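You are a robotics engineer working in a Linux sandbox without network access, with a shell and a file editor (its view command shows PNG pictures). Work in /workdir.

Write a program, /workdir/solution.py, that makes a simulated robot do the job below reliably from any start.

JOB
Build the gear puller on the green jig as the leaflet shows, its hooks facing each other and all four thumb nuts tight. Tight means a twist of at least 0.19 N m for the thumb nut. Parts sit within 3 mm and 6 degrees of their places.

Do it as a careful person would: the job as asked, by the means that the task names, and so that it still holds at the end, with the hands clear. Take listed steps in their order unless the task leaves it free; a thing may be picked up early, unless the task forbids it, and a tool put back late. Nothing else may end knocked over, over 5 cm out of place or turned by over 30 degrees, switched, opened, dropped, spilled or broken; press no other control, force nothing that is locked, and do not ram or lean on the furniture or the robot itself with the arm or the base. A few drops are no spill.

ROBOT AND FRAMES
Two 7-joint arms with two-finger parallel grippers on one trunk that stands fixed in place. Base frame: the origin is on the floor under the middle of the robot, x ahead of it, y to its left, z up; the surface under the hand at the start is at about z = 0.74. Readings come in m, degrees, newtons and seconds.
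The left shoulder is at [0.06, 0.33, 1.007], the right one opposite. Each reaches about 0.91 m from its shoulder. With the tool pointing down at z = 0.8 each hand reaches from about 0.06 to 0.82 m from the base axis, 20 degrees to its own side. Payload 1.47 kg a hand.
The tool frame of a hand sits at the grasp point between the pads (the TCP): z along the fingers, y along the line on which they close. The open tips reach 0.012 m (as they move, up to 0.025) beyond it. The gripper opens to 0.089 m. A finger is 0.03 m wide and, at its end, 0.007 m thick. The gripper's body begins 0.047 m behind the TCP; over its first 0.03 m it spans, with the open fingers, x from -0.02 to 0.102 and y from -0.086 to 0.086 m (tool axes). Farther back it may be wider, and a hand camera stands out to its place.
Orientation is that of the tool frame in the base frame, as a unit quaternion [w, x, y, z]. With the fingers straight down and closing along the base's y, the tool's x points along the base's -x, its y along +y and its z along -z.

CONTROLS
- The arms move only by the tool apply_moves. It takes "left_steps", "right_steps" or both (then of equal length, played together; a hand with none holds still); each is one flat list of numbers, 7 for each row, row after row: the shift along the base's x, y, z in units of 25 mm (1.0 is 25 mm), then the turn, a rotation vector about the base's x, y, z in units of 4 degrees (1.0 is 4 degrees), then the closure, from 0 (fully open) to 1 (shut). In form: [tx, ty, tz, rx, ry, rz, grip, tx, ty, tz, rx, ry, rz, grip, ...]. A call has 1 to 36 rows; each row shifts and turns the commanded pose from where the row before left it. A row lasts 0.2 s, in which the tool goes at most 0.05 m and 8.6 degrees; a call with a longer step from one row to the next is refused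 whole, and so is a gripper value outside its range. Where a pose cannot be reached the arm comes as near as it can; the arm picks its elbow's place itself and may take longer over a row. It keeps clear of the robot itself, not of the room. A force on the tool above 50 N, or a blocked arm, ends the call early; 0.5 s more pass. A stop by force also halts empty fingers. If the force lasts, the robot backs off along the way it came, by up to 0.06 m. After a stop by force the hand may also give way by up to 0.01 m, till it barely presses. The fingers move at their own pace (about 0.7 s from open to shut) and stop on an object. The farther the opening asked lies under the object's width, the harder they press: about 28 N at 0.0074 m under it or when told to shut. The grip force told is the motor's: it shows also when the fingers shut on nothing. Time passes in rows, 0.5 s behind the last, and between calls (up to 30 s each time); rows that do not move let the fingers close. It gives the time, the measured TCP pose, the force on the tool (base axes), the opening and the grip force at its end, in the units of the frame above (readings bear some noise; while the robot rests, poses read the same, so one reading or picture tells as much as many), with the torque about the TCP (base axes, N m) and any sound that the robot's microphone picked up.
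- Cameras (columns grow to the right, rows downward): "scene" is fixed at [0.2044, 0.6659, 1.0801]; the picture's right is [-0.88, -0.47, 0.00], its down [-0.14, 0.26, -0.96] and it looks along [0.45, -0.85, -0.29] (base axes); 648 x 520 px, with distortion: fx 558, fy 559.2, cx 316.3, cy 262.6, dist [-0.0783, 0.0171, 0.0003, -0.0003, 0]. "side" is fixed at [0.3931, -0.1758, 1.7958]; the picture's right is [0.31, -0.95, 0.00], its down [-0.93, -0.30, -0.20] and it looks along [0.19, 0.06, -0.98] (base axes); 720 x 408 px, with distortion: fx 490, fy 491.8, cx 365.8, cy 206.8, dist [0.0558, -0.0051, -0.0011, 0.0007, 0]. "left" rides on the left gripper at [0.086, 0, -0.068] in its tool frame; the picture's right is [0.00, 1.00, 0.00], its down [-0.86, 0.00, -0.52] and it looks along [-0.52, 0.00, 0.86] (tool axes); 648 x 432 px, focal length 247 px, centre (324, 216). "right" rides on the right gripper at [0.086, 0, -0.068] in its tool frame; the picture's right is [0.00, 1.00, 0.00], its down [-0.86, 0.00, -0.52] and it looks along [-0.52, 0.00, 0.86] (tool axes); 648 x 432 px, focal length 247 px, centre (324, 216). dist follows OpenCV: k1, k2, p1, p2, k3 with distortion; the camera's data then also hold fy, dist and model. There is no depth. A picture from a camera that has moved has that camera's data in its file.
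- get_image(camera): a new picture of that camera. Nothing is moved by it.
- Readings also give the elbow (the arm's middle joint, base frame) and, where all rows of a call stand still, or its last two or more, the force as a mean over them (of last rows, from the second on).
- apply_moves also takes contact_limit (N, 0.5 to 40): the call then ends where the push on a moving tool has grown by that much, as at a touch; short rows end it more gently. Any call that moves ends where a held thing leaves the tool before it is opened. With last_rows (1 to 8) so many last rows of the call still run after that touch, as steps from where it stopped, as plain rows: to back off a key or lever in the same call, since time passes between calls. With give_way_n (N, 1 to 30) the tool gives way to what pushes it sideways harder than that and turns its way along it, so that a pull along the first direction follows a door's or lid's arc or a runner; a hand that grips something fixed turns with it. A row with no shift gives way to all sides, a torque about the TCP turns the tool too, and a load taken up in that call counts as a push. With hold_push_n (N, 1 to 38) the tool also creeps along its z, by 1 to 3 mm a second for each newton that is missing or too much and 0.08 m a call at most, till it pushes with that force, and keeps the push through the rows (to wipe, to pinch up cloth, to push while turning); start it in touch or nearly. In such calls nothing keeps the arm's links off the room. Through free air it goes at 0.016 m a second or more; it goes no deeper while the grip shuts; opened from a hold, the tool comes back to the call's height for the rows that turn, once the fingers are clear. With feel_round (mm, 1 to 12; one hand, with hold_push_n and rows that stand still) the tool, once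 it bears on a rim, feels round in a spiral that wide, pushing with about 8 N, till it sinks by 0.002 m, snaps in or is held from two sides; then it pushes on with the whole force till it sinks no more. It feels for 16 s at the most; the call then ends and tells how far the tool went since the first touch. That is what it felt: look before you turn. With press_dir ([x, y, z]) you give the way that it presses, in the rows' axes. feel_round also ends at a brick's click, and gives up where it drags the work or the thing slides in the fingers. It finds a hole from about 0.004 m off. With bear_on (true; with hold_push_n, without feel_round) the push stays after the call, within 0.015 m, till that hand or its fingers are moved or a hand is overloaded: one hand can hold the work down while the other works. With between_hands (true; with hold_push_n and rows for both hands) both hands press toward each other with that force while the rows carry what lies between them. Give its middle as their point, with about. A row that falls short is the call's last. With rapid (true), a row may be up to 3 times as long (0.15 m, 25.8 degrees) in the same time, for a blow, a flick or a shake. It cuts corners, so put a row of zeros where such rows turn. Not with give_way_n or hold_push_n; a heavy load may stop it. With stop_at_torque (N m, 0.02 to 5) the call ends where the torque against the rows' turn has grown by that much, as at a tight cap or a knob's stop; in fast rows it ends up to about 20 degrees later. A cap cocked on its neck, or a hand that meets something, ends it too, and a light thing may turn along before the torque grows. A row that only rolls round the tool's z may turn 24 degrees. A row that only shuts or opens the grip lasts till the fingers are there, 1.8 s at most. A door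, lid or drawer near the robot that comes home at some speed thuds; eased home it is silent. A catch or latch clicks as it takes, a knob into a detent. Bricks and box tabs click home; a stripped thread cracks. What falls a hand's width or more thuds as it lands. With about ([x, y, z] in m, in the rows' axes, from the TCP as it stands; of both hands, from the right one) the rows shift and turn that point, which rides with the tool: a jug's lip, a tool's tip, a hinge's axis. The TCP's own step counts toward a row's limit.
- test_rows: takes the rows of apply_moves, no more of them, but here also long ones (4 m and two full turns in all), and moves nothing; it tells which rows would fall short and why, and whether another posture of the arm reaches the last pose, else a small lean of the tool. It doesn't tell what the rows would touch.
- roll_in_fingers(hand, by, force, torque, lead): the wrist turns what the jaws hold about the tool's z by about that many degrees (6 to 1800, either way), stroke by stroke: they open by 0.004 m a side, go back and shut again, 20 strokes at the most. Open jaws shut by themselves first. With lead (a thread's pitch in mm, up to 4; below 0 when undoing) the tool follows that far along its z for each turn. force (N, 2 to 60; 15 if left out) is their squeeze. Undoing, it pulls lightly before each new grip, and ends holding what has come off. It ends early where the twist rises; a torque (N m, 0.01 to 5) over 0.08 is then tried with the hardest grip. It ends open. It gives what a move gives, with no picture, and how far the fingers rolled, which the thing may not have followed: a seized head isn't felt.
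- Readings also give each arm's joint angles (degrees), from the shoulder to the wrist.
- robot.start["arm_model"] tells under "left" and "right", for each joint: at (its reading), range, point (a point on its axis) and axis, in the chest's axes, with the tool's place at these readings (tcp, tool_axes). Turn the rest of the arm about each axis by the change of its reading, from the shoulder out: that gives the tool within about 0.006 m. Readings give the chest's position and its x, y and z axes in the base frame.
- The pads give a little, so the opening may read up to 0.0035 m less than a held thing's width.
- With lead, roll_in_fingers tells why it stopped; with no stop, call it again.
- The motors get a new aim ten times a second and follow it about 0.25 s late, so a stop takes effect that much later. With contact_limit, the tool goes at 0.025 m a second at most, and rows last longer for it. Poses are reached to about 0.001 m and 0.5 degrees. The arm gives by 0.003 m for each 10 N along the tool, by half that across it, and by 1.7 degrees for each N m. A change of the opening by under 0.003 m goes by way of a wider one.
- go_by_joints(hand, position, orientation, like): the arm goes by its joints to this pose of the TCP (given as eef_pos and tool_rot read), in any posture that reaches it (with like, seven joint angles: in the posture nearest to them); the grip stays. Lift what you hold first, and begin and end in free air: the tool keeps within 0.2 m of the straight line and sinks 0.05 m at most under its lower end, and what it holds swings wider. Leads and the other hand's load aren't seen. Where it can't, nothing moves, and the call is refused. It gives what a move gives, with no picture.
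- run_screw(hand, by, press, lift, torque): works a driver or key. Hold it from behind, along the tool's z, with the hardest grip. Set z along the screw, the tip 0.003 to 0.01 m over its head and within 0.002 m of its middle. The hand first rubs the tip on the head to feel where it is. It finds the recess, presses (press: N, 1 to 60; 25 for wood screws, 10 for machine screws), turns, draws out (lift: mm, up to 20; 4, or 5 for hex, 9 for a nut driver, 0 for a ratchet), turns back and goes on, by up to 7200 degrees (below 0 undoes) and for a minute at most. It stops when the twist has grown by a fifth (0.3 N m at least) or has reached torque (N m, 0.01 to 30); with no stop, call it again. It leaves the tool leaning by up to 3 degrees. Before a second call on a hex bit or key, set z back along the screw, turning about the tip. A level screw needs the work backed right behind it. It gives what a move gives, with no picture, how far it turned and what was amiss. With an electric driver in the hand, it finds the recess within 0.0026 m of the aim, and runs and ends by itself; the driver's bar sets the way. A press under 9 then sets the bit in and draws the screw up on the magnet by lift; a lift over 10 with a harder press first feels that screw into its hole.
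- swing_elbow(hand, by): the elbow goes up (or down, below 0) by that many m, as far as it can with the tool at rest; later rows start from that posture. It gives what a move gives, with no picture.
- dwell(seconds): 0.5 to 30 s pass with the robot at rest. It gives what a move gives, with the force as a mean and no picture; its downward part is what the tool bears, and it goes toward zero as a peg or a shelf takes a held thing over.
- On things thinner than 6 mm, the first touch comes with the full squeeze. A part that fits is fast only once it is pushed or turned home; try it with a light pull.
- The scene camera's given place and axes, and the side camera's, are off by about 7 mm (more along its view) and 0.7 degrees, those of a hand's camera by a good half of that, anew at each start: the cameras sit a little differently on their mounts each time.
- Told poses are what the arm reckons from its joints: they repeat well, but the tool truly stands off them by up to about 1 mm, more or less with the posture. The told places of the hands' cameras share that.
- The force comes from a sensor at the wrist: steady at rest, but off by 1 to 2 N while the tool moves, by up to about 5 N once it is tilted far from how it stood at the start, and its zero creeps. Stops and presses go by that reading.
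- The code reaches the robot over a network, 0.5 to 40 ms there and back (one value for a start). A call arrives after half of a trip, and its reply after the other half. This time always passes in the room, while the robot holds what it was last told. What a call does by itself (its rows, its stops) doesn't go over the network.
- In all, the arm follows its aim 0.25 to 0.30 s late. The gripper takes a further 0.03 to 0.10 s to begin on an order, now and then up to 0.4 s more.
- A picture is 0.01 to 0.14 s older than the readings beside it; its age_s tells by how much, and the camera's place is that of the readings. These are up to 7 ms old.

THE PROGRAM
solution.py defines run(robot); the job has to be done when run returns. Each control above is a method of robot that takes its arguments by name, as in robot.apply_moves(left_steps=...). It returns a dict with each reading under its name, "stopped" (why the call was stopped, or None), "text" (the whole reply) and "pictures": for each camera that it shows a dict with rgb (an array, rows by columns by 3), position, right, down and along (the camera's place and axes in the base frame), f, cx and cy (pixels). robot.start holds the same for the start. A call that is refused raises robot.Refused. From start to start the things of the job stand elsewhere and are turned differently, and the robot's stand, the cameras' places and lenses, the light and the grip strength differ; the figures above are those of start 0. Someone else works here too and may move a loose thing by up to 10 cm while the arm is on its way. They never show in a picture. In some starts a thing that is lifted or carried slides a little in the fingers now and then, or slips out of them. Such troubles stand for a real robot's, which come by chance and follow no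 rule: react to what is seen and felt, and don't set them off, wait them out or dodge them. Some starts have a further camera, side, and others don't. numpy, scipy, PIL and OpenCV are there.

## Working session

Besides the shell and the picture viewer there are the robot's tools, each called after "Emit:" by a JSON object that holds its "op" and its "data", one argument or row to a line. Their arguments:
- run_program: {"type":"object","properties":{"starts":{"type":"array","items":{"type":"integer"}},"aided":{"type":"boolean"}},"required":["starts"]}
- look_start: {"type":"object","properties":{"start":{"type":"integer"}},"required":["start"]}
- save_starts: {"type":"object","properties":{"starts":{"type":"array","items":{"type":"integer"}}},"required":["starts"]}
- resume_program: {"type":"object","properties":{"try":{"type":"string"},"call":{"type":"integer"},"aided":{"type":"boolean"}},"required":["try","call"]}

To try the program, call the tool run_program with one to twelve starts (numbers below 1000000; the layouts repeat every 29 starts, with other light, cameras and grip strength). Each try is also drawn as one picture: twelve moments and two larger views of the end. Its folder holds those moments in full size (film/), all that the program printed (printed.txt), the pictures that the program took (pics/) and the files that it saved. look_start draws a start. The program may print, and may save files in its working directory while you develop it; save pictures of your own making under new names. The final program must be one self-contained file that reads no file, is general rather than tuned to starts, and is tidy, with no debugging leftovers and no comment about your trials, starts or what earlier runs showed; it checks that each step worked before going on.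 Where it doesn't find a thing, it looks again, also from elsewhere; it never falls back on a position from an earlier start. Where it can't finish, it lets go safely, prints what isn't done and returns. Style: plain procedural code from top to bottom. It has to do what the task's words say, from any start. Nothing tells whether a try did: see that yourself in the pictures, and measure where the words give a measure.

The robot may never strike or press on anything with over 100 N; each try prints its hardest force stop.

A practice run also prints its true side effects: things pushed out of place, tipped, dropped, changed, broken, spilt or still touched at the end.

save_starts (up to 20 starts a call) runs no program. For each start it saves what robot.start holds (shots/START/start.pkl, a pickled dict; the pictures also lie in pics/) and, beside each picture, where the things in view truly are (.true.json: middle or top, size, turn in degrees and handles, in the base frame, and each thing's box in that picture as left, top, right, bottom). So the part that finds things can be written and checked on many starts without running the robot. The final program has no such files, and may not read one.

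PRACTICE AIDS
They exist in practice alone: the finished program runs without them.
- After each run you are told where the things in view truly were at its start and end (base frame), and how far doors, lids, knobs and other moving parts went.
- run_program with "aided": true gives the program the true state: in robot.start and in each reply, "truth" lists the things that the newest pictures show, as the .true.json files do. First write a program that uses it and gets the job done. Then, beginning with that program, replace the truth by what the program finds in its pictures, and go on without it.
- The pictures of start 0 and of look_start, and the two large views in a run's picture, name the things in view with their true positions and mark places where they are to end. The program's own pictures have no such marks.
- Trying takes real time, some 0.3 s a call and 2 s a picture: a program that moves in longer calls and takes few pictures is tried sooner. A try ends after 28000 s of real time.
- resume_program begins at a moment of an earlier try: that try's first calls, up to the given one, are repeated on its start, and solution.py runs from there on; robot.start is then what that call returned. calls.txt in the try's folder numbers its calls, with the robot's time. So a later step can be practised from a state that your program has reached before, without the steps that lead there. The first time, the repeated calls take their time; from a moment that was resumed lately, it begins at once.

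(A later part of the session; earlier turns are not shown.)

Emit:
{"op": "run_program", "data": {
  "starts": [47,48,49,50,51,52,53,54,55,56,57,58],
  "aided": true
}}

```text
start 47: the program ran to its end; ended at 1216 s after 704 calls; force stops 0; side effects: none; picture: runs/021_start47/film.png
truly, at the start (base frame, m): puller bolt middle [0.832, 0.155, 0.76], turned -43.0 degrees; puller bolt middle [0.409, -0.168, 0.76], turned 110.0 degrees; puller bolt middle [0.797, -0.159, 0.76], turned 92.0 degrees; puller bolt middle [0.443, 0.015, 0.76], turned -103.0 degrees; link strap middle [0.544, 0.138, 0.757], turned -58.0 degrees; link strap middle [0.589, 0.165, 0.757], turned -62.0 degrees; link strap middle [0.634, 0.191, 0.757], turned -57.0 degrees; link strap middle [0.679, 0.217, 0.757], turned -60.0 degrees; red puller yoke middle [0.707, 0.016, 0.748], turned -67.0 degrees; puller leg middle [0.686, -0.277, 0.748], turned 75.0 degrees; puller leg middle [0.542, -0.403, 0.748], turned 86.0 degrees; thumb nut middle [0.455, -0.059, 0.748], turned -110.0 degrees; thumb nut middle [0.414, -0.108, 0.748], turned -147.0 degrees; thumb nut middle [0.779, -0.272, 0.748], turned 97.0 degrees; thumb nut middle [0.707, -0.347, 0.748], turned 151.0 degrees; brass ferrule middle [0.568, 0.295, 0.747], turned -90.0 degrees
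truly, at the end (base frame, m): puller bolt middle [0.59, -0.059, 0.767], turned -98.0 degrees; puller bolt middle [0.59, -0.171, 0.767], turned 21.0 degrees; puller bolt middle [0.64, -0.147, 0.767], turned 22.0 degrees; puller bolt middle [0.64, -0.083, 0.767], turned 83.0 degrees; link strap middle [0.615, -0.071, 0.754], turned -26.0 degrees; link strap middle [0.615, -0.159, 0.774], turned 27.0 degrees; link strap middle [0.615, -0.159, 0.754], turned 26.0 degrees; link strap middle [0.615, -0.071, 0.774], turned -26.0 degrees; red puller yoke middle [0.639, -0.115, 0.764], turned -90.0 degrees; puller leg middle [0.548, -0.063, 0.764], turned 89.0 degrees; puller leg middle [0.546, -0.167, 0.764], turned -88.0 degrees; thumb nut middle [0.59, -0.059, 0.791], turned 89.0 degrees; thumb nut middle [0.64, -0.147, 0.791], turned 42.0 degrees; thumb nut middle [0.59, -0.171, 0.791], turned -118.0 degrees; thumb nut middle [0.64, -0.083, 0.791], turned 13.0 degrees; brass ferrule middle [0.54, 0.35, 0.747], turned -90.0 degrees

start 48: the program ran to its end; ended at 2393 s after 1339 calls; force stops 0; side effects: none; picture: runs/021_start48/film.png
truly, at the start (base frame, m): puller bolt middle [0.499, -0.151, 0.76], turned 66.0 degrees; puller bolt middle [0.728, -0.098, 0.76], turned -62.0 degrees; puller bolt middle [0.481, 0.118, 0.76], turned 57.0 degrees; puller bolt middle [0.696, -0.018, 0.76], turned 132.0 degrees; link strap middle [0.544, 0.232, 0.757], turned -86.0 degrees; link strap middle [0.596, 0.234, 0.757], turned -90.0 degrees; link strap middle [0.648, 0.236, 0.757], turned -85.0 degrees; link strap middle [0.7, 0.238, 0.757], turned -88.0 degrees; red puller yoke middle [0.706, 0.078, 0.748], turned -89.0 degrees; puller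 leg middle [0.616, -0.121, 0.748], turned 94.0 degrees; puller leg middle [0.831, -0.253, 0.748], turned -49.0 degrees; thumb nut middle [0.728, -0.137, 0.748], turned -91.0 degrees; thumb nut middle [0.694, -0.212, 0.748], turned -36.0 degrees; thumb nut middle [0.633, 0.15, 0.748], turned 4.0 degrees; thumb nut middle [0.6, -0.186, 0.748], turned -114.0 degrees; strap rest middle [0.623, 0.235, 0.747], turned 2.0 degrees
truly, at the end (base frame, m): puller bolt middle [0.59, 0.041, 0.767], turned -158.0 degrees; puller bolt middle [0.64, 0.017, 0.767], turned 82.0 degrees; puller bolt middle [0.59, -0.071, 0.767], turned 141.0 degrees; puller bolt middle [0.64, -0.047, 0.767], turned 142.0 degrees; link strap middle [0.615, 0.028, 0.754], turned -26.0 degrees; link strap middle [0.615, 0.029, 0.774], turned -26.0 degrees; link strap middle [0.615, -0.059, 0.754], turned 26.0 degrees; link strap middle [0.615, -0.059, 0.774], turned 26.0 degrees; red puller yoke middle [0.639, -0.015, 0.764], turned -90.0 degrees; puller leg middle [0.547, 0.037, 0.764], turned 88.0 degrees; puller leg middle [0.547, -0.067, 0.764], turned -89.0 degrees; thumb nut middle [0.59, -0.071, 0.791], turned 138.0 degrees; thumb nut middle [0.59, 0.041, 0.791], turned -175.0 degrees; thumb nut middle [0.64, 0.017, 0.791], turned -166.0 degrees; thumb nut middle [0.64, -0.047, 0.791], turned 100.0 degrees; plumb bob middle [0.492, -0.607, 0.749], turned -86.0 degrees

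start 49: the program ran to its end; ended at 2591 s after 1369 calls; force stops 0; side effects: none; picture: runs/021_start49/film.png
truly, at the start (base frame, m): puller bolt middle [0.755, 0.319, 0.76], turned 75.0 degrees; puller bolt middle [0.655, 0.205, 0.76], turned -151.0 degrees; puller bolt middle [0.424, -0.057, 0.76], turned -88.0 degrees; puller bolt middle [0.405, 0.191, 0.76], turned -81.0 degrees; link strap middle [0.462, 0.347, 0.757], turned -113.0 degrees; link strap middle [0.51, 0.325, 0.757], turned -117.0 degrees; link strap middle [0.557, 0.303, 0.757], turned -112.0 degrees; link strap middle [0.604, 0.282, 0.757], turned -115.0 degrees; red puller yoke middle [0.74, 0.188, 0.748], turned 177.0 degrees; puller leg middle [0.698, -0.083, 0.748], turned 92.0 degrees; puller leg middle [0.665, -0.258, 0.748], turned -95.0 degrees; thumb nut middle [0.491, -0.174, 0.748], turned 118.0 degrees; thumb nut middle [0.748, -0.173, 0.748], turned -164.0 degrees; thumb nut middle [0.471, 0.109, 0.748], turned 107.0 degrees; thumb nut middle [0.711, 0.03, 0.748], turned 3.0 degrees; strap rest middle [0.533, 0.314, 0.747], turned -25.0 degrees
truly, at the end (base frame, m): puller bolt middle [0.64, 0.003, 0.767], turned 29.0 degrees; puller bolt middle [0.59, 0.091, 0.767], turned -150.0 degrees; puller bolt middle [0.59, -0.021, 0.767], turned 30.0 degrees; puller bolt middle [0.64, 0.067, 0.767], turned -91.0 degrees; link strap middle [0.614, -0.008, 0.754], turned -154.0 degrees; link strap middle [0.615, 0.079, 0.754], turned 154.0 degrees; link strap middle [0.557, 0.303, 0.757], turned -112.0 degrees; link strap middle [0.604, 0.282, 0.757], turned -115.0 degrees; red puller yoke middle [0.638, 0.035, 0.764], turned -90.0 degrees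; puller leg middle [0.807, 0.02, 0.748], turned -178.0 degrees; puller leg middle [0.547, 0.088, 0.764], turned 89.0 degrees; thumb nut middle [0.491, -0.174, 0.748], turned 118.0 degrees; thumb nut middle [0.748, -0.173, 0.748], turned -164.0 degrees; thumb nut middle [0.471, 0.095, 0.748], turned 83.0 degrees; thumb nut middle [0.575, -0.104, 0.748], turned 4.0 degrees; plumb bob middle [0.492, -0.557, 0.749], turned -86.0 degrees
Not done: these parts aren't in place: right leg, strap, strap, nut, nut, nut, nut

start 50: the program ran to its end; ended at 3423 s after 1946 calls; force stops 0; side effects: none; picture: runs/021_start50/film.png
truly, at the start (base frame, m): puller bolt middle [0.769, 0.078, 0.76], turned -63.0 degrees; puller bolt middle [0.401, 0.155, 0.76], turned -80.0 degrees; puller bolt middle [0.592, 0.09, 0.76], turned 90.0 degrees; puller bolt middle [0.566, 0.198, 0.76], turned 57.0 degrees; link strap middle [0.627, 0.242, 0.757], turned -90.0 degrees; link strap middle [0.679, 0.24, 0.757], turned -94.0 degrees; link strap middle [0.731, 0.238, 0.757], turned -89.0 degrees; link strap middle [0.783, 0.236, 0.757], turned -92.0 degrees; red puller yoke middle [0.742, -0.048, 0.748], turned -34.0 degrees; puller leg middle [0.665, -0.211, 0.748], turned 126.0 degrees; puller leg middle [0.797, -0.285, 0.748], turned 180.0 degrees; thumb nut middle [0.607, -0.284, 0.748], turned 161.0 degrees; thumb nut middle [0.577, -0.166, 0.748], turned -75.0 degrees; thumb nut middle [0.402, -0.003, 0.748], turned 158.0 degrees; thumb nut middle [0.56, -0.118, 0.748], turned 3.0 degrees; plumb bob middle [0.492, -0.607, 0.749], turned -86.0 degrees
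truly, at the end (base frame, m): puller bolt middle [0.594, 0.006, 0.757], turned -11.0 degrees; puller bolt middle [0.579, 0.087, 0.745], turned 119.0 degrees; puller bolt middle [0.571, 0.151, 0.745], turned -172.0 degrees; puller bolt middle [0.427, -0.057, 0.76], turned 90.0 degrees; link strap middle [0.627, 0.242, 0.757], turned -90.0 degrees; link strap middle [0.679, 0.24, 0.757], turned -94.0 degrees; link strap middle [0.731, 0.238, 0.757], turned -89.0 degrees; link strap middle [0.783, 0.236, 0.757], turned -92.0 degrees; red puller yoke middle [0.742, -0.048, 0.748], turned -34.0 degrees; puller leg middle [0.665, -0.211, 0.748], turned 126.0 degrees; puller leg middle [0.797, -0.285, 0.748], turned 180.0 degrees; thumb nut middle [0.607, -0.284, 0.748], turned 161.0 degrees; thumb nut middle [0.577, -0.166, 0.748], turned -75.0 degrees; thumb nut middle [0.402, -0.003, 0.748], turned 158.0 degrees; thumb nut middle [0.56, -0.118, 0.748], turned 3.0 degrees; plumb bob middle [0.492, -0.607, 0.749], turned -86.0 degrees
Not done: these parts aren't in place: bolt, bolt, bolt, bolt, strap, strap, yoke, left leg, right leg, strap, strap, nut, nut, nut, nut

start 51: the program ran to its end; ended at 1536 s after 940 calls; force stops 0; side effects: none; picture: runs/021_start51/film.png
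truly, at the start (base frame, m): puller bolt middle [0.669, -0.023, 0.76], turned -53.0 degrees; puller bolt middle [0.589, 0.073, 0.76], turned 168.0 degrees; puller bolt middle [0.588, 0.116, 0.76], turned -65.0 degrees; puller bolt middle [0.598, 0.04, 0.76], turned 118.0 degrees; link strap middle [0.454, 0.195, 0.757], turned -69.0 degrees; link strap middle [0.503, 0.212, 0.757], turned -73.0 degrees; link strap middle [0.552, 0.229, 0.757], turned -68.0 degrees; link strap middle [0.601, 0.246, 0.757], turned -71.0 degrees; red puller yoke middle [0.338, 0.044, 0.748], turned -156.0 degrees; puller leg middle [0.596, -0.224, 0.748], turned 93.0 degrees; puller leg middle [0.667, -0.432, 0.748], turned 104.0 degrees; thumb nut middle [0.457, -0.107, 0.748], turned -40.0 degrees; thumb nut middle [0.736, -0.19, 0.748], turned -21.0 degrees; thumb nut middle [0.545, 0.115, 0.748], turned 92.0 degrees; thumb nut middle [0.493, -0.33, 0.748], turned 171.0 degrees; strap rest middle [0.527, 0.221, 0.747], turned 19.0 degrees
truly, at the end (base frame, m): puller bolt middle [0.59, -0.009, 0.767], turned -158.0 degrees; puller bolt middle [0.64, -0.033, 0.767], turned -157.0 degrees; puller bolt middle [0.59, -0.121, 0.767], turned -99.0 degrees; puller bolt middle [0.64, -0.097, 0.767], turned 82.0 degrees; link strap middle [0.616, -0.021, 0.774], turned -26.0 degrees; link strap middle [0.615, -0.109, 0.754], turned 26.0 degrees; link strap middle [0.615, -0.02, 0.754], turned -26.0 degrees; link strap middle [0.615, -0.109, 0.774], turned 26.0 degrees; red puller yoke middle [0.641, -0.065, 0.764], turned 90.0 degrees; puller leg middle [0.547, -0.012, 0.764], turned 89.0 degrees; puller leg middle [0.548, -0.117, 0.764], turned -89.0 degrees; thumb nut middle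 [0.64, -0.097, 0.791], turned 155.0 degrees; thumb nut middle [0.59, -0.121, 0.791], turned -132.0 degrees; thumb nut middle [0.59, -0.009, 0.791], turned 44.0 degrees; thumb nut middle [0.64, -0.033, 0.791], turned 39.0 degrees; brass ferrule middle [0.54, 0.4, 0.747], turned -90.0 degrees

start 52: the program ran to its end; ended at 2203 s after 1282 calls; force stops 0; side effects: none; picture: runs/021_start52/film.png
truly, at the start (base frame, m): puller bolt middle [0.879, 0.291, 0.76], turned -82.0 degrees; puller bolt middle [0.428, 0.052, 0.76], turned 150.0 degrees; puller bolt middle [0.707, 0.031, 0.76], turned -67.0 degrees; puller bolt middle [0.605, 0.183, 0.76], turned -48.0 degrees; link strap middle [0.432, 0.268, 0.757], turned -92.0 degrees; link strap middle [0.484, 0.265, 0.757], turned -96.0 degrees; link strap middle [0.536, 0.261, 0.757], turned -91.0 degrees; link strap middle [0.588, 0.258, 0.757], turned -94.0 degrees; red puller yoke middle [0.691, 0.229, 0.748], turned 8.0 degrees; puller leg middle [0.656, -0.06, 0.748], turned 76.0 degrees; puller leg middle [0.687, -0.158, 0.748], turned 8.0 degrees; thumb nut middle [0.567, -0.152, 0.748], turned 137.0 degrees; thumb nut middle [0.46, 0.004, 0.748], turned -146.0 degrees; thumb nut middle [0.507, -0.06, 0.748], turned 16.0 degrees; thumb nut middle [0.553, -0.066, 0.748], turned -105.0 degrees; strap rest middle [0.51, 0.263, 0.747], turned -4.0 degrees
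truly, at the end (base frame, m): puller bolt middle [0.59, 0.029, 0.767], turned -159.0 degrees; puller bolt middle [0.64, 0.117, 0.767], turned 142.0 degrees; puller bolt middle [0.59, 0.141, 0.767], turned -38.0 degrees; puller bolt middle [0.64, 0.053, 0.767], turned 82.0 degrees; link strap middle [0.615, 0.129, 0.754], turned -27.0 degrees; link strap middle [0.614, 0.041, 0.774], turned 26.0 degrees; link strap middle [0.615, 0.041, 0.754], turned 26.0 degrees; link strap middle [0.615, 0.129, 0.774], turned -26.0 degrees; red puller yoke middle [0.639, 0.085, 0.764], turned -90.0 degrees; puller leg middle [0.548, 0.137, 0.764], turned 89.0 degrees; puller leg middle [0.548, 0.033, 0.764], turned -89.0 degrees; thumb nut middle [0.59, 0.029, 0.791], turned -91.0 degrees; thumb nut middle [0.59, 0.141, 0.791], turned 54.0 degrees; thumb nut middle [0.64, 0.117, 0.791], turned -115.0 degrees; thumb nut middle [0.64, 0.053, 0.791], turned 115.0 degrees; plumb bob middle [0.492, -0.507, 0.749], turned -86.0 degrees

start 53: the program ran to its end; ended at 2561 s after 1511 calls; force stops 0; side effects: none; picture: runs/021_start53/film.png
truly, at the start (base frame, m): puller bolt middle [0.603, 0.138, 0.76], turned -16.0 degrees; puller bolt middle [0.442, -0.098, 0.76], turned -14.0 degrees; puller bolt middle [0.376, -0.141, 0.76], turned -81.0 degrees; puller bolt middle [0.561, 0.152, 0.76], turned -143.0 degrees; link strap middle [0.504, 0.228, 0.757], turned -80.0 degrees; link strap middle [0.556, 0.235, 0.757], turned -84.0 degrees; link strap middle [0.607, 0.242, 0.757], turned -79.0 degrees; link strap middle [0.659, 0.249, 0.757], turned -82.0 degrees; red puller yoke middle [0.686, 0.085, 0.748], turned 5.0 degrees; puller leg middle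 [0.689, -0.271, 0.748], turned 130.0 degrees; puller leg middle [0.749, -0.148, 0.748], turned 164.0 degrees; thumb nut middle [0.461, -0.27, 0.748], turned 151.0 degrees; thumb nut middle [0.753, -0.043, 0.748], turned 178.0 degrees; thumb nut middle [0.537, -0.244, 0.748], turned 148.0 degrees; thumb nut middle [0.588, -0.2, 0.748], turned 10.0 degrees; strap rest middle [0.582, 0.238, 0.747], turned 8.0 degrees
truly, at the end (base frame, m): puller bolt middle [0.64, -0.032, 0.767], turned -30.0 degrees; puller bolt middle [0.59, -0.009, 0.767], turned -25.0 degrees; puller bolt middle [0.595, -0.13, 0.766], turned 84.0 degrees; puller bolt middle [0.644, -0.103, 0.767], turned -149.0 degrees; link strap middle [0.615, -0.02, 0.754], turned -26.0 degrees; link strap middle [0.557, 0.232, 0.757], turned -83.0 degrees; link strap middle [0.616, -0.112, 0.758], turned 27.0 degrees; link strap middle [0.659, 0.248, 0.757], turned -81.0 degrees; red puller yoke middle [0.583, -0.089, 0.766], turned -95.0 degrees; puller leg middle [0.689, -0.271, 0.748], turned 130.0 degrees; puller leg middle [0.749, -0.148, 0.748], turned 164.0 degrees; thumb nut middle [0.461, -0.27, 0.748], turned 151.0 degrees; thumb nut middle [0.753, -0.043, 0.748], turned 178.0 degrees; thumb nut middle [0.537, -0.244, 0.748], turned 148.0 degrees; thumb nut middle [0.588, -0.2, 0.748], turned 10.0 degrees; brass ferrule middle [0.54, 0.4, 0.747], turned -90.0 degrees
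Not done: these parts aren't in place: bolt, strap, yoke, left leg, right leg, strap, strap, nut, nut, nut, nut

start 54: the program ran to its end; ended at 1013 s after 620 calls; force stops 0; side effects: none; picture: runs/021_start54/film.png
truly, at the start (base frame, m): puller bolt middle [0.729, 0.27, 0.76], turned -56.0 degrees; puller bolt middle [0.516, 0.033, 0.76], turned 106.0 degrees; puller bolt middle [0.77, -0.02, 0.76], turned -147.0 degrees; puller bolt middle [0.679, 0.28, 0.76], turned -142.0 degrees; link strap middle [0.638, 0.197, 0.757], turned -84.0 degrees; link strap middle [0.69, 0.201, 0.757], turned -88.0 degrees; link strap middle [0.742, 0.204, 0.757], turned -83.0 degrees; link strap middle [0.793, 0.208, 0.757], turned -86.0 degrees; red puller yoke middle [0.794, 0.075, 0.748], turned -80.0 degrees; puller leg middle [0.754, -0.252, 0.748], turned 113.0 degrees; puller leg middle [0.63, -0.425, 0.748], turned -37.0 degrees; thumb nut middle [0.783, -0.067, 0.748], turned 121.0 degrees; thumb nut middle [0.609, -0.201, 0.748], turned 35.0 degrees; thumb nut middle [0.526, -0.217, 0.748], turned -146.0 degrees; thumb nut middle [0.558, -0.298, 0.748], turned -119.0 degrees; brass ferrule middle [0.668, 0.345, 0.747], turned -90.0 degrees
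truly, at the end (base frame, m): puller bolt middle [0.754, 0.162, 0.745], turned 120.0 degrees; puller bolt middle [0.74, -0.097, 0.767], turned 88.0 degrees; puller bolt middle [0.69, -0.009, 0.767], turned -148.0 degrees; puller bolt middle [0.74, -0.033, 0.767], turned -151.0 degrees; link strap middle [0.638, 0.197, 0.757], turned -84.0 degrees; link strap middle [0.69, 0.201, 0.757], turned -88.0 degrees; link strap middle [0.742, 0.204, 0.757], turned -83.0 degrees; link strap middle [0.793, 0.208, 0.757], turned -86.0 degrees; red puller yoke middle [0.794, 0.075, 0.748], turned -80.0 degrees; puller leg middle [0.754, -0.252, 0.748], turned 113.0 degrees; puller leg middle [0.63, -0.425, 0.748], turned -37.0 degrees; thumb nut middle [0.818, -0.145, 0.748], turned 126.0 degrees; thumb nut middle [0.609, -0.201, 0.748], turned 35.0 degrees; thumb nut middle [0.526, -0.217, 0.748], turned -146.0 degrees; thumb nut middle [0.558, -0.298, 0.748], turned -119.0 degrees; plumb bob middle [0.592, -0.657, 0.749], turned -86.0 degrees
Not done: these parts aren't in place: bolt, strap, strap, yoke, left leg, right leg, strap, strap, nut, nut, nut, nut

start 55: the program ran to its end; ended at 821 s after 512 calls; force stops 0; side effects: none; picture: runs/021_start55/film.png
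truly, at the start (base frame, m): puller bolt middle [0.704, 0.161, 0.76], turned -85.0 degrees; puller bolt middle [0.467, -0.064, 0.76], turned -174.0 degrees; puller bolt middle [0.772, 0.026, 0.76], turned -126.0 degrees; puller bolt middle [0.556, -0.263, 0.76], turned 140.0 degrees; link strap middle [0.502, 0.22, 0.757], turned -110.0 degrees; link strap middle [0.55, 0.2, 0.757], turned -114.0 degrees; link strap middle [0.599, 0.181, 0.757], turned -109.0 degrees; link strap middle [0.647, 0.162, 0.757], turned -112.0 degrees; red puller yoke middle [0.654, 0.013, 0.748], turned -152.0 degrees; puller leg middle [0.684, -0.332, 0.748], turned 99.0 degrees; puller leg middle [0.412, -0.233, 0.748], turned -157.0 degrees; thumb nut middle [0.472, -0.124, 0.748], turned -97.0 degrees; thumb nut middle [0.755, -0.041, 0.748], turned -43.0 degrees; thumb nut middle [0.394, -0.104, 0.748], turned -71.0 degrees; thumb nut middle [0.563, -0.372, 0.748], turned -35.0 degrees; strap rest middle [0.575, 0.191, 0.747], turned -22.0 degrees
truly, at the end (base frame, m): puller bolt middle [0.64, -0.083, 0.767], turned -90.0 degrees; puller bolt middle [0.59, -0.059, 0.767], turned 142.0 degrees; puller bolt middle [0.59, -0.171, 0.767], turned -159.0 degrees; puller bolt middle [0.64, -0.147, 0.767], turned 147.0 degrees; link strap middle [0.615, -0.158, 0.754], turned -154.0 degrees; link strap middle [0.616, -0.071, 0.754], turned 154.0 degrees; link strap middle [0.615, -0.158, 0.774], turned -153.0 degrees; link strap middle [0.615, -0.07, 0.774], turned 155.0 degrees; red puller yoke middle [0.639, -0.115, 0.764], turned -91.0 degrees; puller leg middle [0.548, -0.063, 0.764], turned 89.0 degrees; puller leg middle [0.547, -0.167, 0.764], turned -88.0 degrees;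 thumb nut middle [0.59, -0.059, 0.791], turned 120.0 degrees; thumb nut middle [0.59, -0.171, 0.791], turned -6.0 degrees; thumb nut middle [0.64, -0.083, 0.791], turned 131.0 degrees; thumb nut middle [0.64, -0.147, 0.791], turned -175.0 degrees; brass ferrule middle [0.54, 0.35, 0.747], turned -90.0 degrees

start 56: the program ran to its end; ended at 2162 s after 1242 calls; force stops 0; side effects: puller nut1 on the floor; picture: runs/021_start56/film.png
truly, at the start (base frame, m): puller bolt middle [0.721, -0.021, 0.76], turned -57.0 degrees; puller bolt middle [0.393, 0.064, 0.76], turned 2.0 degrees; puller bolt middle [0.56, 0.185, 0.76], turned 120.0 degrees; puller bolt middle [0.801, -0.086, 0.76], turned 63.0 degrees; link strap middle [0.553, 0.335, 0.757], turned -87.0 degrees; link strap middle [0.605, 0.336, 0.757], turned -91.0 degrees; link strap middle [0.657, 0.337, 0.757], turned -86.0 degrees; link strap middle [0.709, 0.338, 0.757], turned -89.0 degrees; red puller yoke middle [0.689, 0.206, 0.748], turned -101.0 degrees; puller leg middle [0.718, -0.095, 0.748], turned 105.0 degrees; puller leg middle [0.654, -0.268, 0.748], turned 59.0 degrees; thumb nut middle [0.723, 0.123, 0.748], turned 169.0 degrees; thumb nut middle [0.59, -0.154, 0.748], turned 57.0 degrees; thumb nut middle [0.409, -0.064, 0.748], turned -96.0 degrees; thumb nut middle [0.454, -0.049, 0.748], turned -93.0 degrees; brass ferrule middle [0.54, 0.5, 0.747], turned -90.0 degrees
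truly, at the end (base frame, m): puller bolt middle [0.59, 0.091, 0.767], turned -39.0 degrees; puller bolt middle [0.64, 0.067, 0.767], turned 24.0 degrees; puller bolt middle [0.64, 0.003, 0.767], turned 87.0 degrees; puller bolt middle [0.59, -0.021, 0.767], turned 32.0 degrees; link strap middle [0.615, -0.008, 0.754], turned 25.0 degrees; link strap middle [0.615, 0.079, 0.774], turned 155.0 degrees; link strap middle [0.615, 0.08, 0.754], turned -26.0 degrees; link strap middle [0.615, -0.009, 0.774], turned 27.0 degrees; red puller yoke middle [0.639, 0.036, 0.764], turned -90.0 degrees; puller leg middle [0.547, 0.088, 0.764], turned 89.0 degrees; puller leg middle [0.548, -0.017, 0.764], turned -88.0 degrees; thumb nut middle [0.64, 0.067, 0.791], turned -1.0 degrees; thumb nut middle [0.978, 0.101, 0.012], turned 4.0 degrees; thumb nut middle [0.64, 0.003, 0.791], turned 102.0 degrees; thumb nut middle [0.59, 0.091, 0.791], turned -152.0 degrees; plumb bob middle [0.492, -0.557, 0.749], turned -86.0 degrees
Not done: these parts aren't in place: nut

start 57: the program ran to its end; ended at 1946 s after 1210 calls; force stops 0; side effects: none; picture: runs/021_start57/film.png
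truly, at the start (base frame, m): puller bolt middle [0.705, -0.104, 0.76], turned -93.0 degrees; puller bolt middle [0.812, 0.178, 0.76], turned -179.0 degrees; puller bolt middle [0.746, 0.114, 0.76], turned 85.0 degrees; puller bolt middle [0.514, 0.333, 0.76], turned 2.0 degrees; link strap middle [0.458, 0.245, 0.757], turned -89.0 degrees; link strap middle [0.51, 0.243, 0.757], turned -93.0 degrees; link strap middle [0.562, 0.242, 0.757], turned -88.0 degrees; link strap middle [0.614, 0.241, 0.757], turned -91.0 degrees; red puller yoke middle [0.615, 0.084, 0.748], turned -44.0 degrees; puller leg middle [0.736, -0.238, 0.748], turned 105.0 degrees; puller leg middle [0.591, -0.257, 0.748], turned 124.0 degrees; thumb nut middle [0.458, -0.034, 0.748], turned 119.0 degrees; thumb nut middle [0.437, -0.296, 0.748], turned -60.0 degrees; thumb nut middle [0.77, -0.057, 0.747], turned 71.0 degrees; thumb nut middle [0.488, -0.265, 0.748], turned -62.0 degrees; strap rest middle [0.536, 0.243, 0.747], turned -1.0 degrees
truly, at the end (base frame, m): puller bolt middle [0.59, -0.009, 0.767], turned -89.0 degrees; puller bolt middle [0.59, -0.121, 0.767], turned 30.0 degrees; puller bolt middle [0.64, -0.097, 0.767], turned 93.0 degrees; puller bolt middle [0.64, -0.033, 0.767], turned -30.0 degrees; link strap middle [0.56, 0.029, 0.742], turned 0.0 degrees; link strap middle [0.615, -0.02, 0.774], turned -26.0 degrees; link strap middle [0.615, -0.021, 0.754], turned -26.0 degrees; link strap middle [0.615, -0.109, 0.754], turned 26.0 degrees; red puller yoke middle [0.638, -0.064, 0.764], turned -89.0 degrees; puller leg middle [0.547, -0.013, 0.764], turned 89.0 degrees; puller leg middle [0.547, -0.117, 0.764], turned -89.0 degrees; thumb nut middle [0.458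, -0.034, 0.748], turned 119.0 degrees; thumb nut middle [0.437, -0.296, 0.748], turned -60.0 degrees; thumb nut middle [0.77, -0.057, 0.747], turned 71.0 degrees; thumb nut middle [0.488, -0.265, 0.748], turned -62.0 degrees; brass ferrule middle [0.54, 0.4, 0.747], turned -90.0 degrees
Not done: these parts aren't in place: strap, nut, nut, nut, nut

start 58: the program ran to its end; ended at 985 s after 609 calls; force stops 0; side effects: none; picture: runs/021_start58/film.png
truly, at the start (base frame, m): puller bolt middle [0.686, -0.264, 0.76], turned -2.0 degrees; puller bolt middle [0.654, -0.259, 0.76], turned 82.0 degrees; puller bolt middle [0.439, 0.205, 0.76], turned 164.0 degrees; puller bolt middle [0.512, -0.073, 0.76], turned 61.0 degrees; link strap middle [0.496, 0.106, 0.757], turned -74.0 degrees; link strap middle [0.546, 0.119, 0.757], turned -78.0 degrees; link strap middle [0.597, 0.132, 0.757], turned -73.0 degrees; link strap middle [0.647, 0.145, 0.757], turned -76.0 degrees; red puller yoke middle [0.841, 0.155, 0.748], turned 165.0 degrees; puller leg middle [0.743, -0.204, 0.748], turned 108.0 degrees; puller leg middle [0.739, -0.459, 0.748], turned -75.0 degrees; thumb nut middle [0.497, -0.002, 0.748], turned -75.0 degrees; thumb nut middle [0.462, -0.174, 0.748], turned 27.0 degrees; thumb nut middle [0.72, -0.092, 0.748], turned -136.0 degrees; thumb nut middle [0.521, -0.337, 0.748], turned 65.0 degrees; strap rest middle [0.572, 0.125, 0.747], turned 14.0 degrees
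truly, at the end (base frame, m): puller bolt middle [0.59, -0.109, 0.767], turned 22.0 degrees; puller bolt middle [0.64, -0.133, 0.767], turned 82.0 degrees; puller bolt middle [0.59, -0.221, 0.767], turned 141.0 degrees; puller bolt middle [0.64, -0.197, 0.767], turned 22.0 degrees; link strap middle [0.615, -0.121, 0.754], turned -26.0 degrees; link strap middle [0.615, -0.121, 0.774], turned 154.0 degrees; link strap middle [0.615, -0.209, 0.754], turned -154.0 degrees; link strap middle [0.616, -0.209, 0.774], turned 26.0 degrees; red puller yoke middle [0.639, -0.165, 0.764], turned -90.0 degrees; puller leg middle [0.547, -0.112, 0.764], turned 89.0 degrees; puller leg middle [0.547, -0.217, 0.764], turned -89.0 degrees; thumb nut middle [0.59, -0.221, 0.791], turned 109.0 degrees; thumb nut middle [0.59, -0.109, 0.791], turned -126.0 degrees; thumb nut middle [0.64, -0.197, 0.791], turned 63.0 degrees; thumb nut middle [0.64, -0.133, 0.791], turned -76.0 degrees; longest screwdriver shank middle [0.68, 0.515, 0.814], turned -70.0 degrees
```

```bash
cd /workdir && ls && wc -l src/*.py
```

```text
boltstat.py
both.sh
build.py
crop.py
ctest.py
dev1.py
dev2.py
dev3.py
drops.py
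dropset.pkl
dropsim.py
droptest.py
dtest.py
ed.py
ev.sh
exp_drag.py
exp_drop.py
exp_drop2.py
exp_nut.py
exp_ratchet.py
exp_turn.py
exp_weak.py
fallsim.py
far.py
geo.py
heldstat.py
ht.py
jigs.pkl
kin0.py
layouts.py
leafchk.py
lib0.py
logv.sh
look.py
mkdrops.py
mounts.pkl
natdrops.py
o1.txt
o2.txt
off.py
pics
plansim.py
ps1.txt
ps2.txt
runs
setsim.py
settle.py
settled1.pkl
settled2.pkl
settled9.pkl
shots
show_truth.py
solution.py
src
src_v1
src_v2
src_v3
src_v4
src_v5
src_v6
start0
stocktest.py
t1.py
t2.py
t3.py
t4.py
torq.py
view.py
run 021 = stress (exp_drop2.py: drops anywhere, <=8) aided 47-58 after check_jig/is_double/earlier
  148 src/a_geometry.py
   86 src/b_shapes.py
   94 src/c_fit.py
  299 src/d_find.py
  206 src/e_arm.py
  247 src/f_plan.py
  163 src/g_stock.py
  174 src/h_handle.py
  295 src/i_seat.py
   30 src/z_debug.py
 1742 total
```

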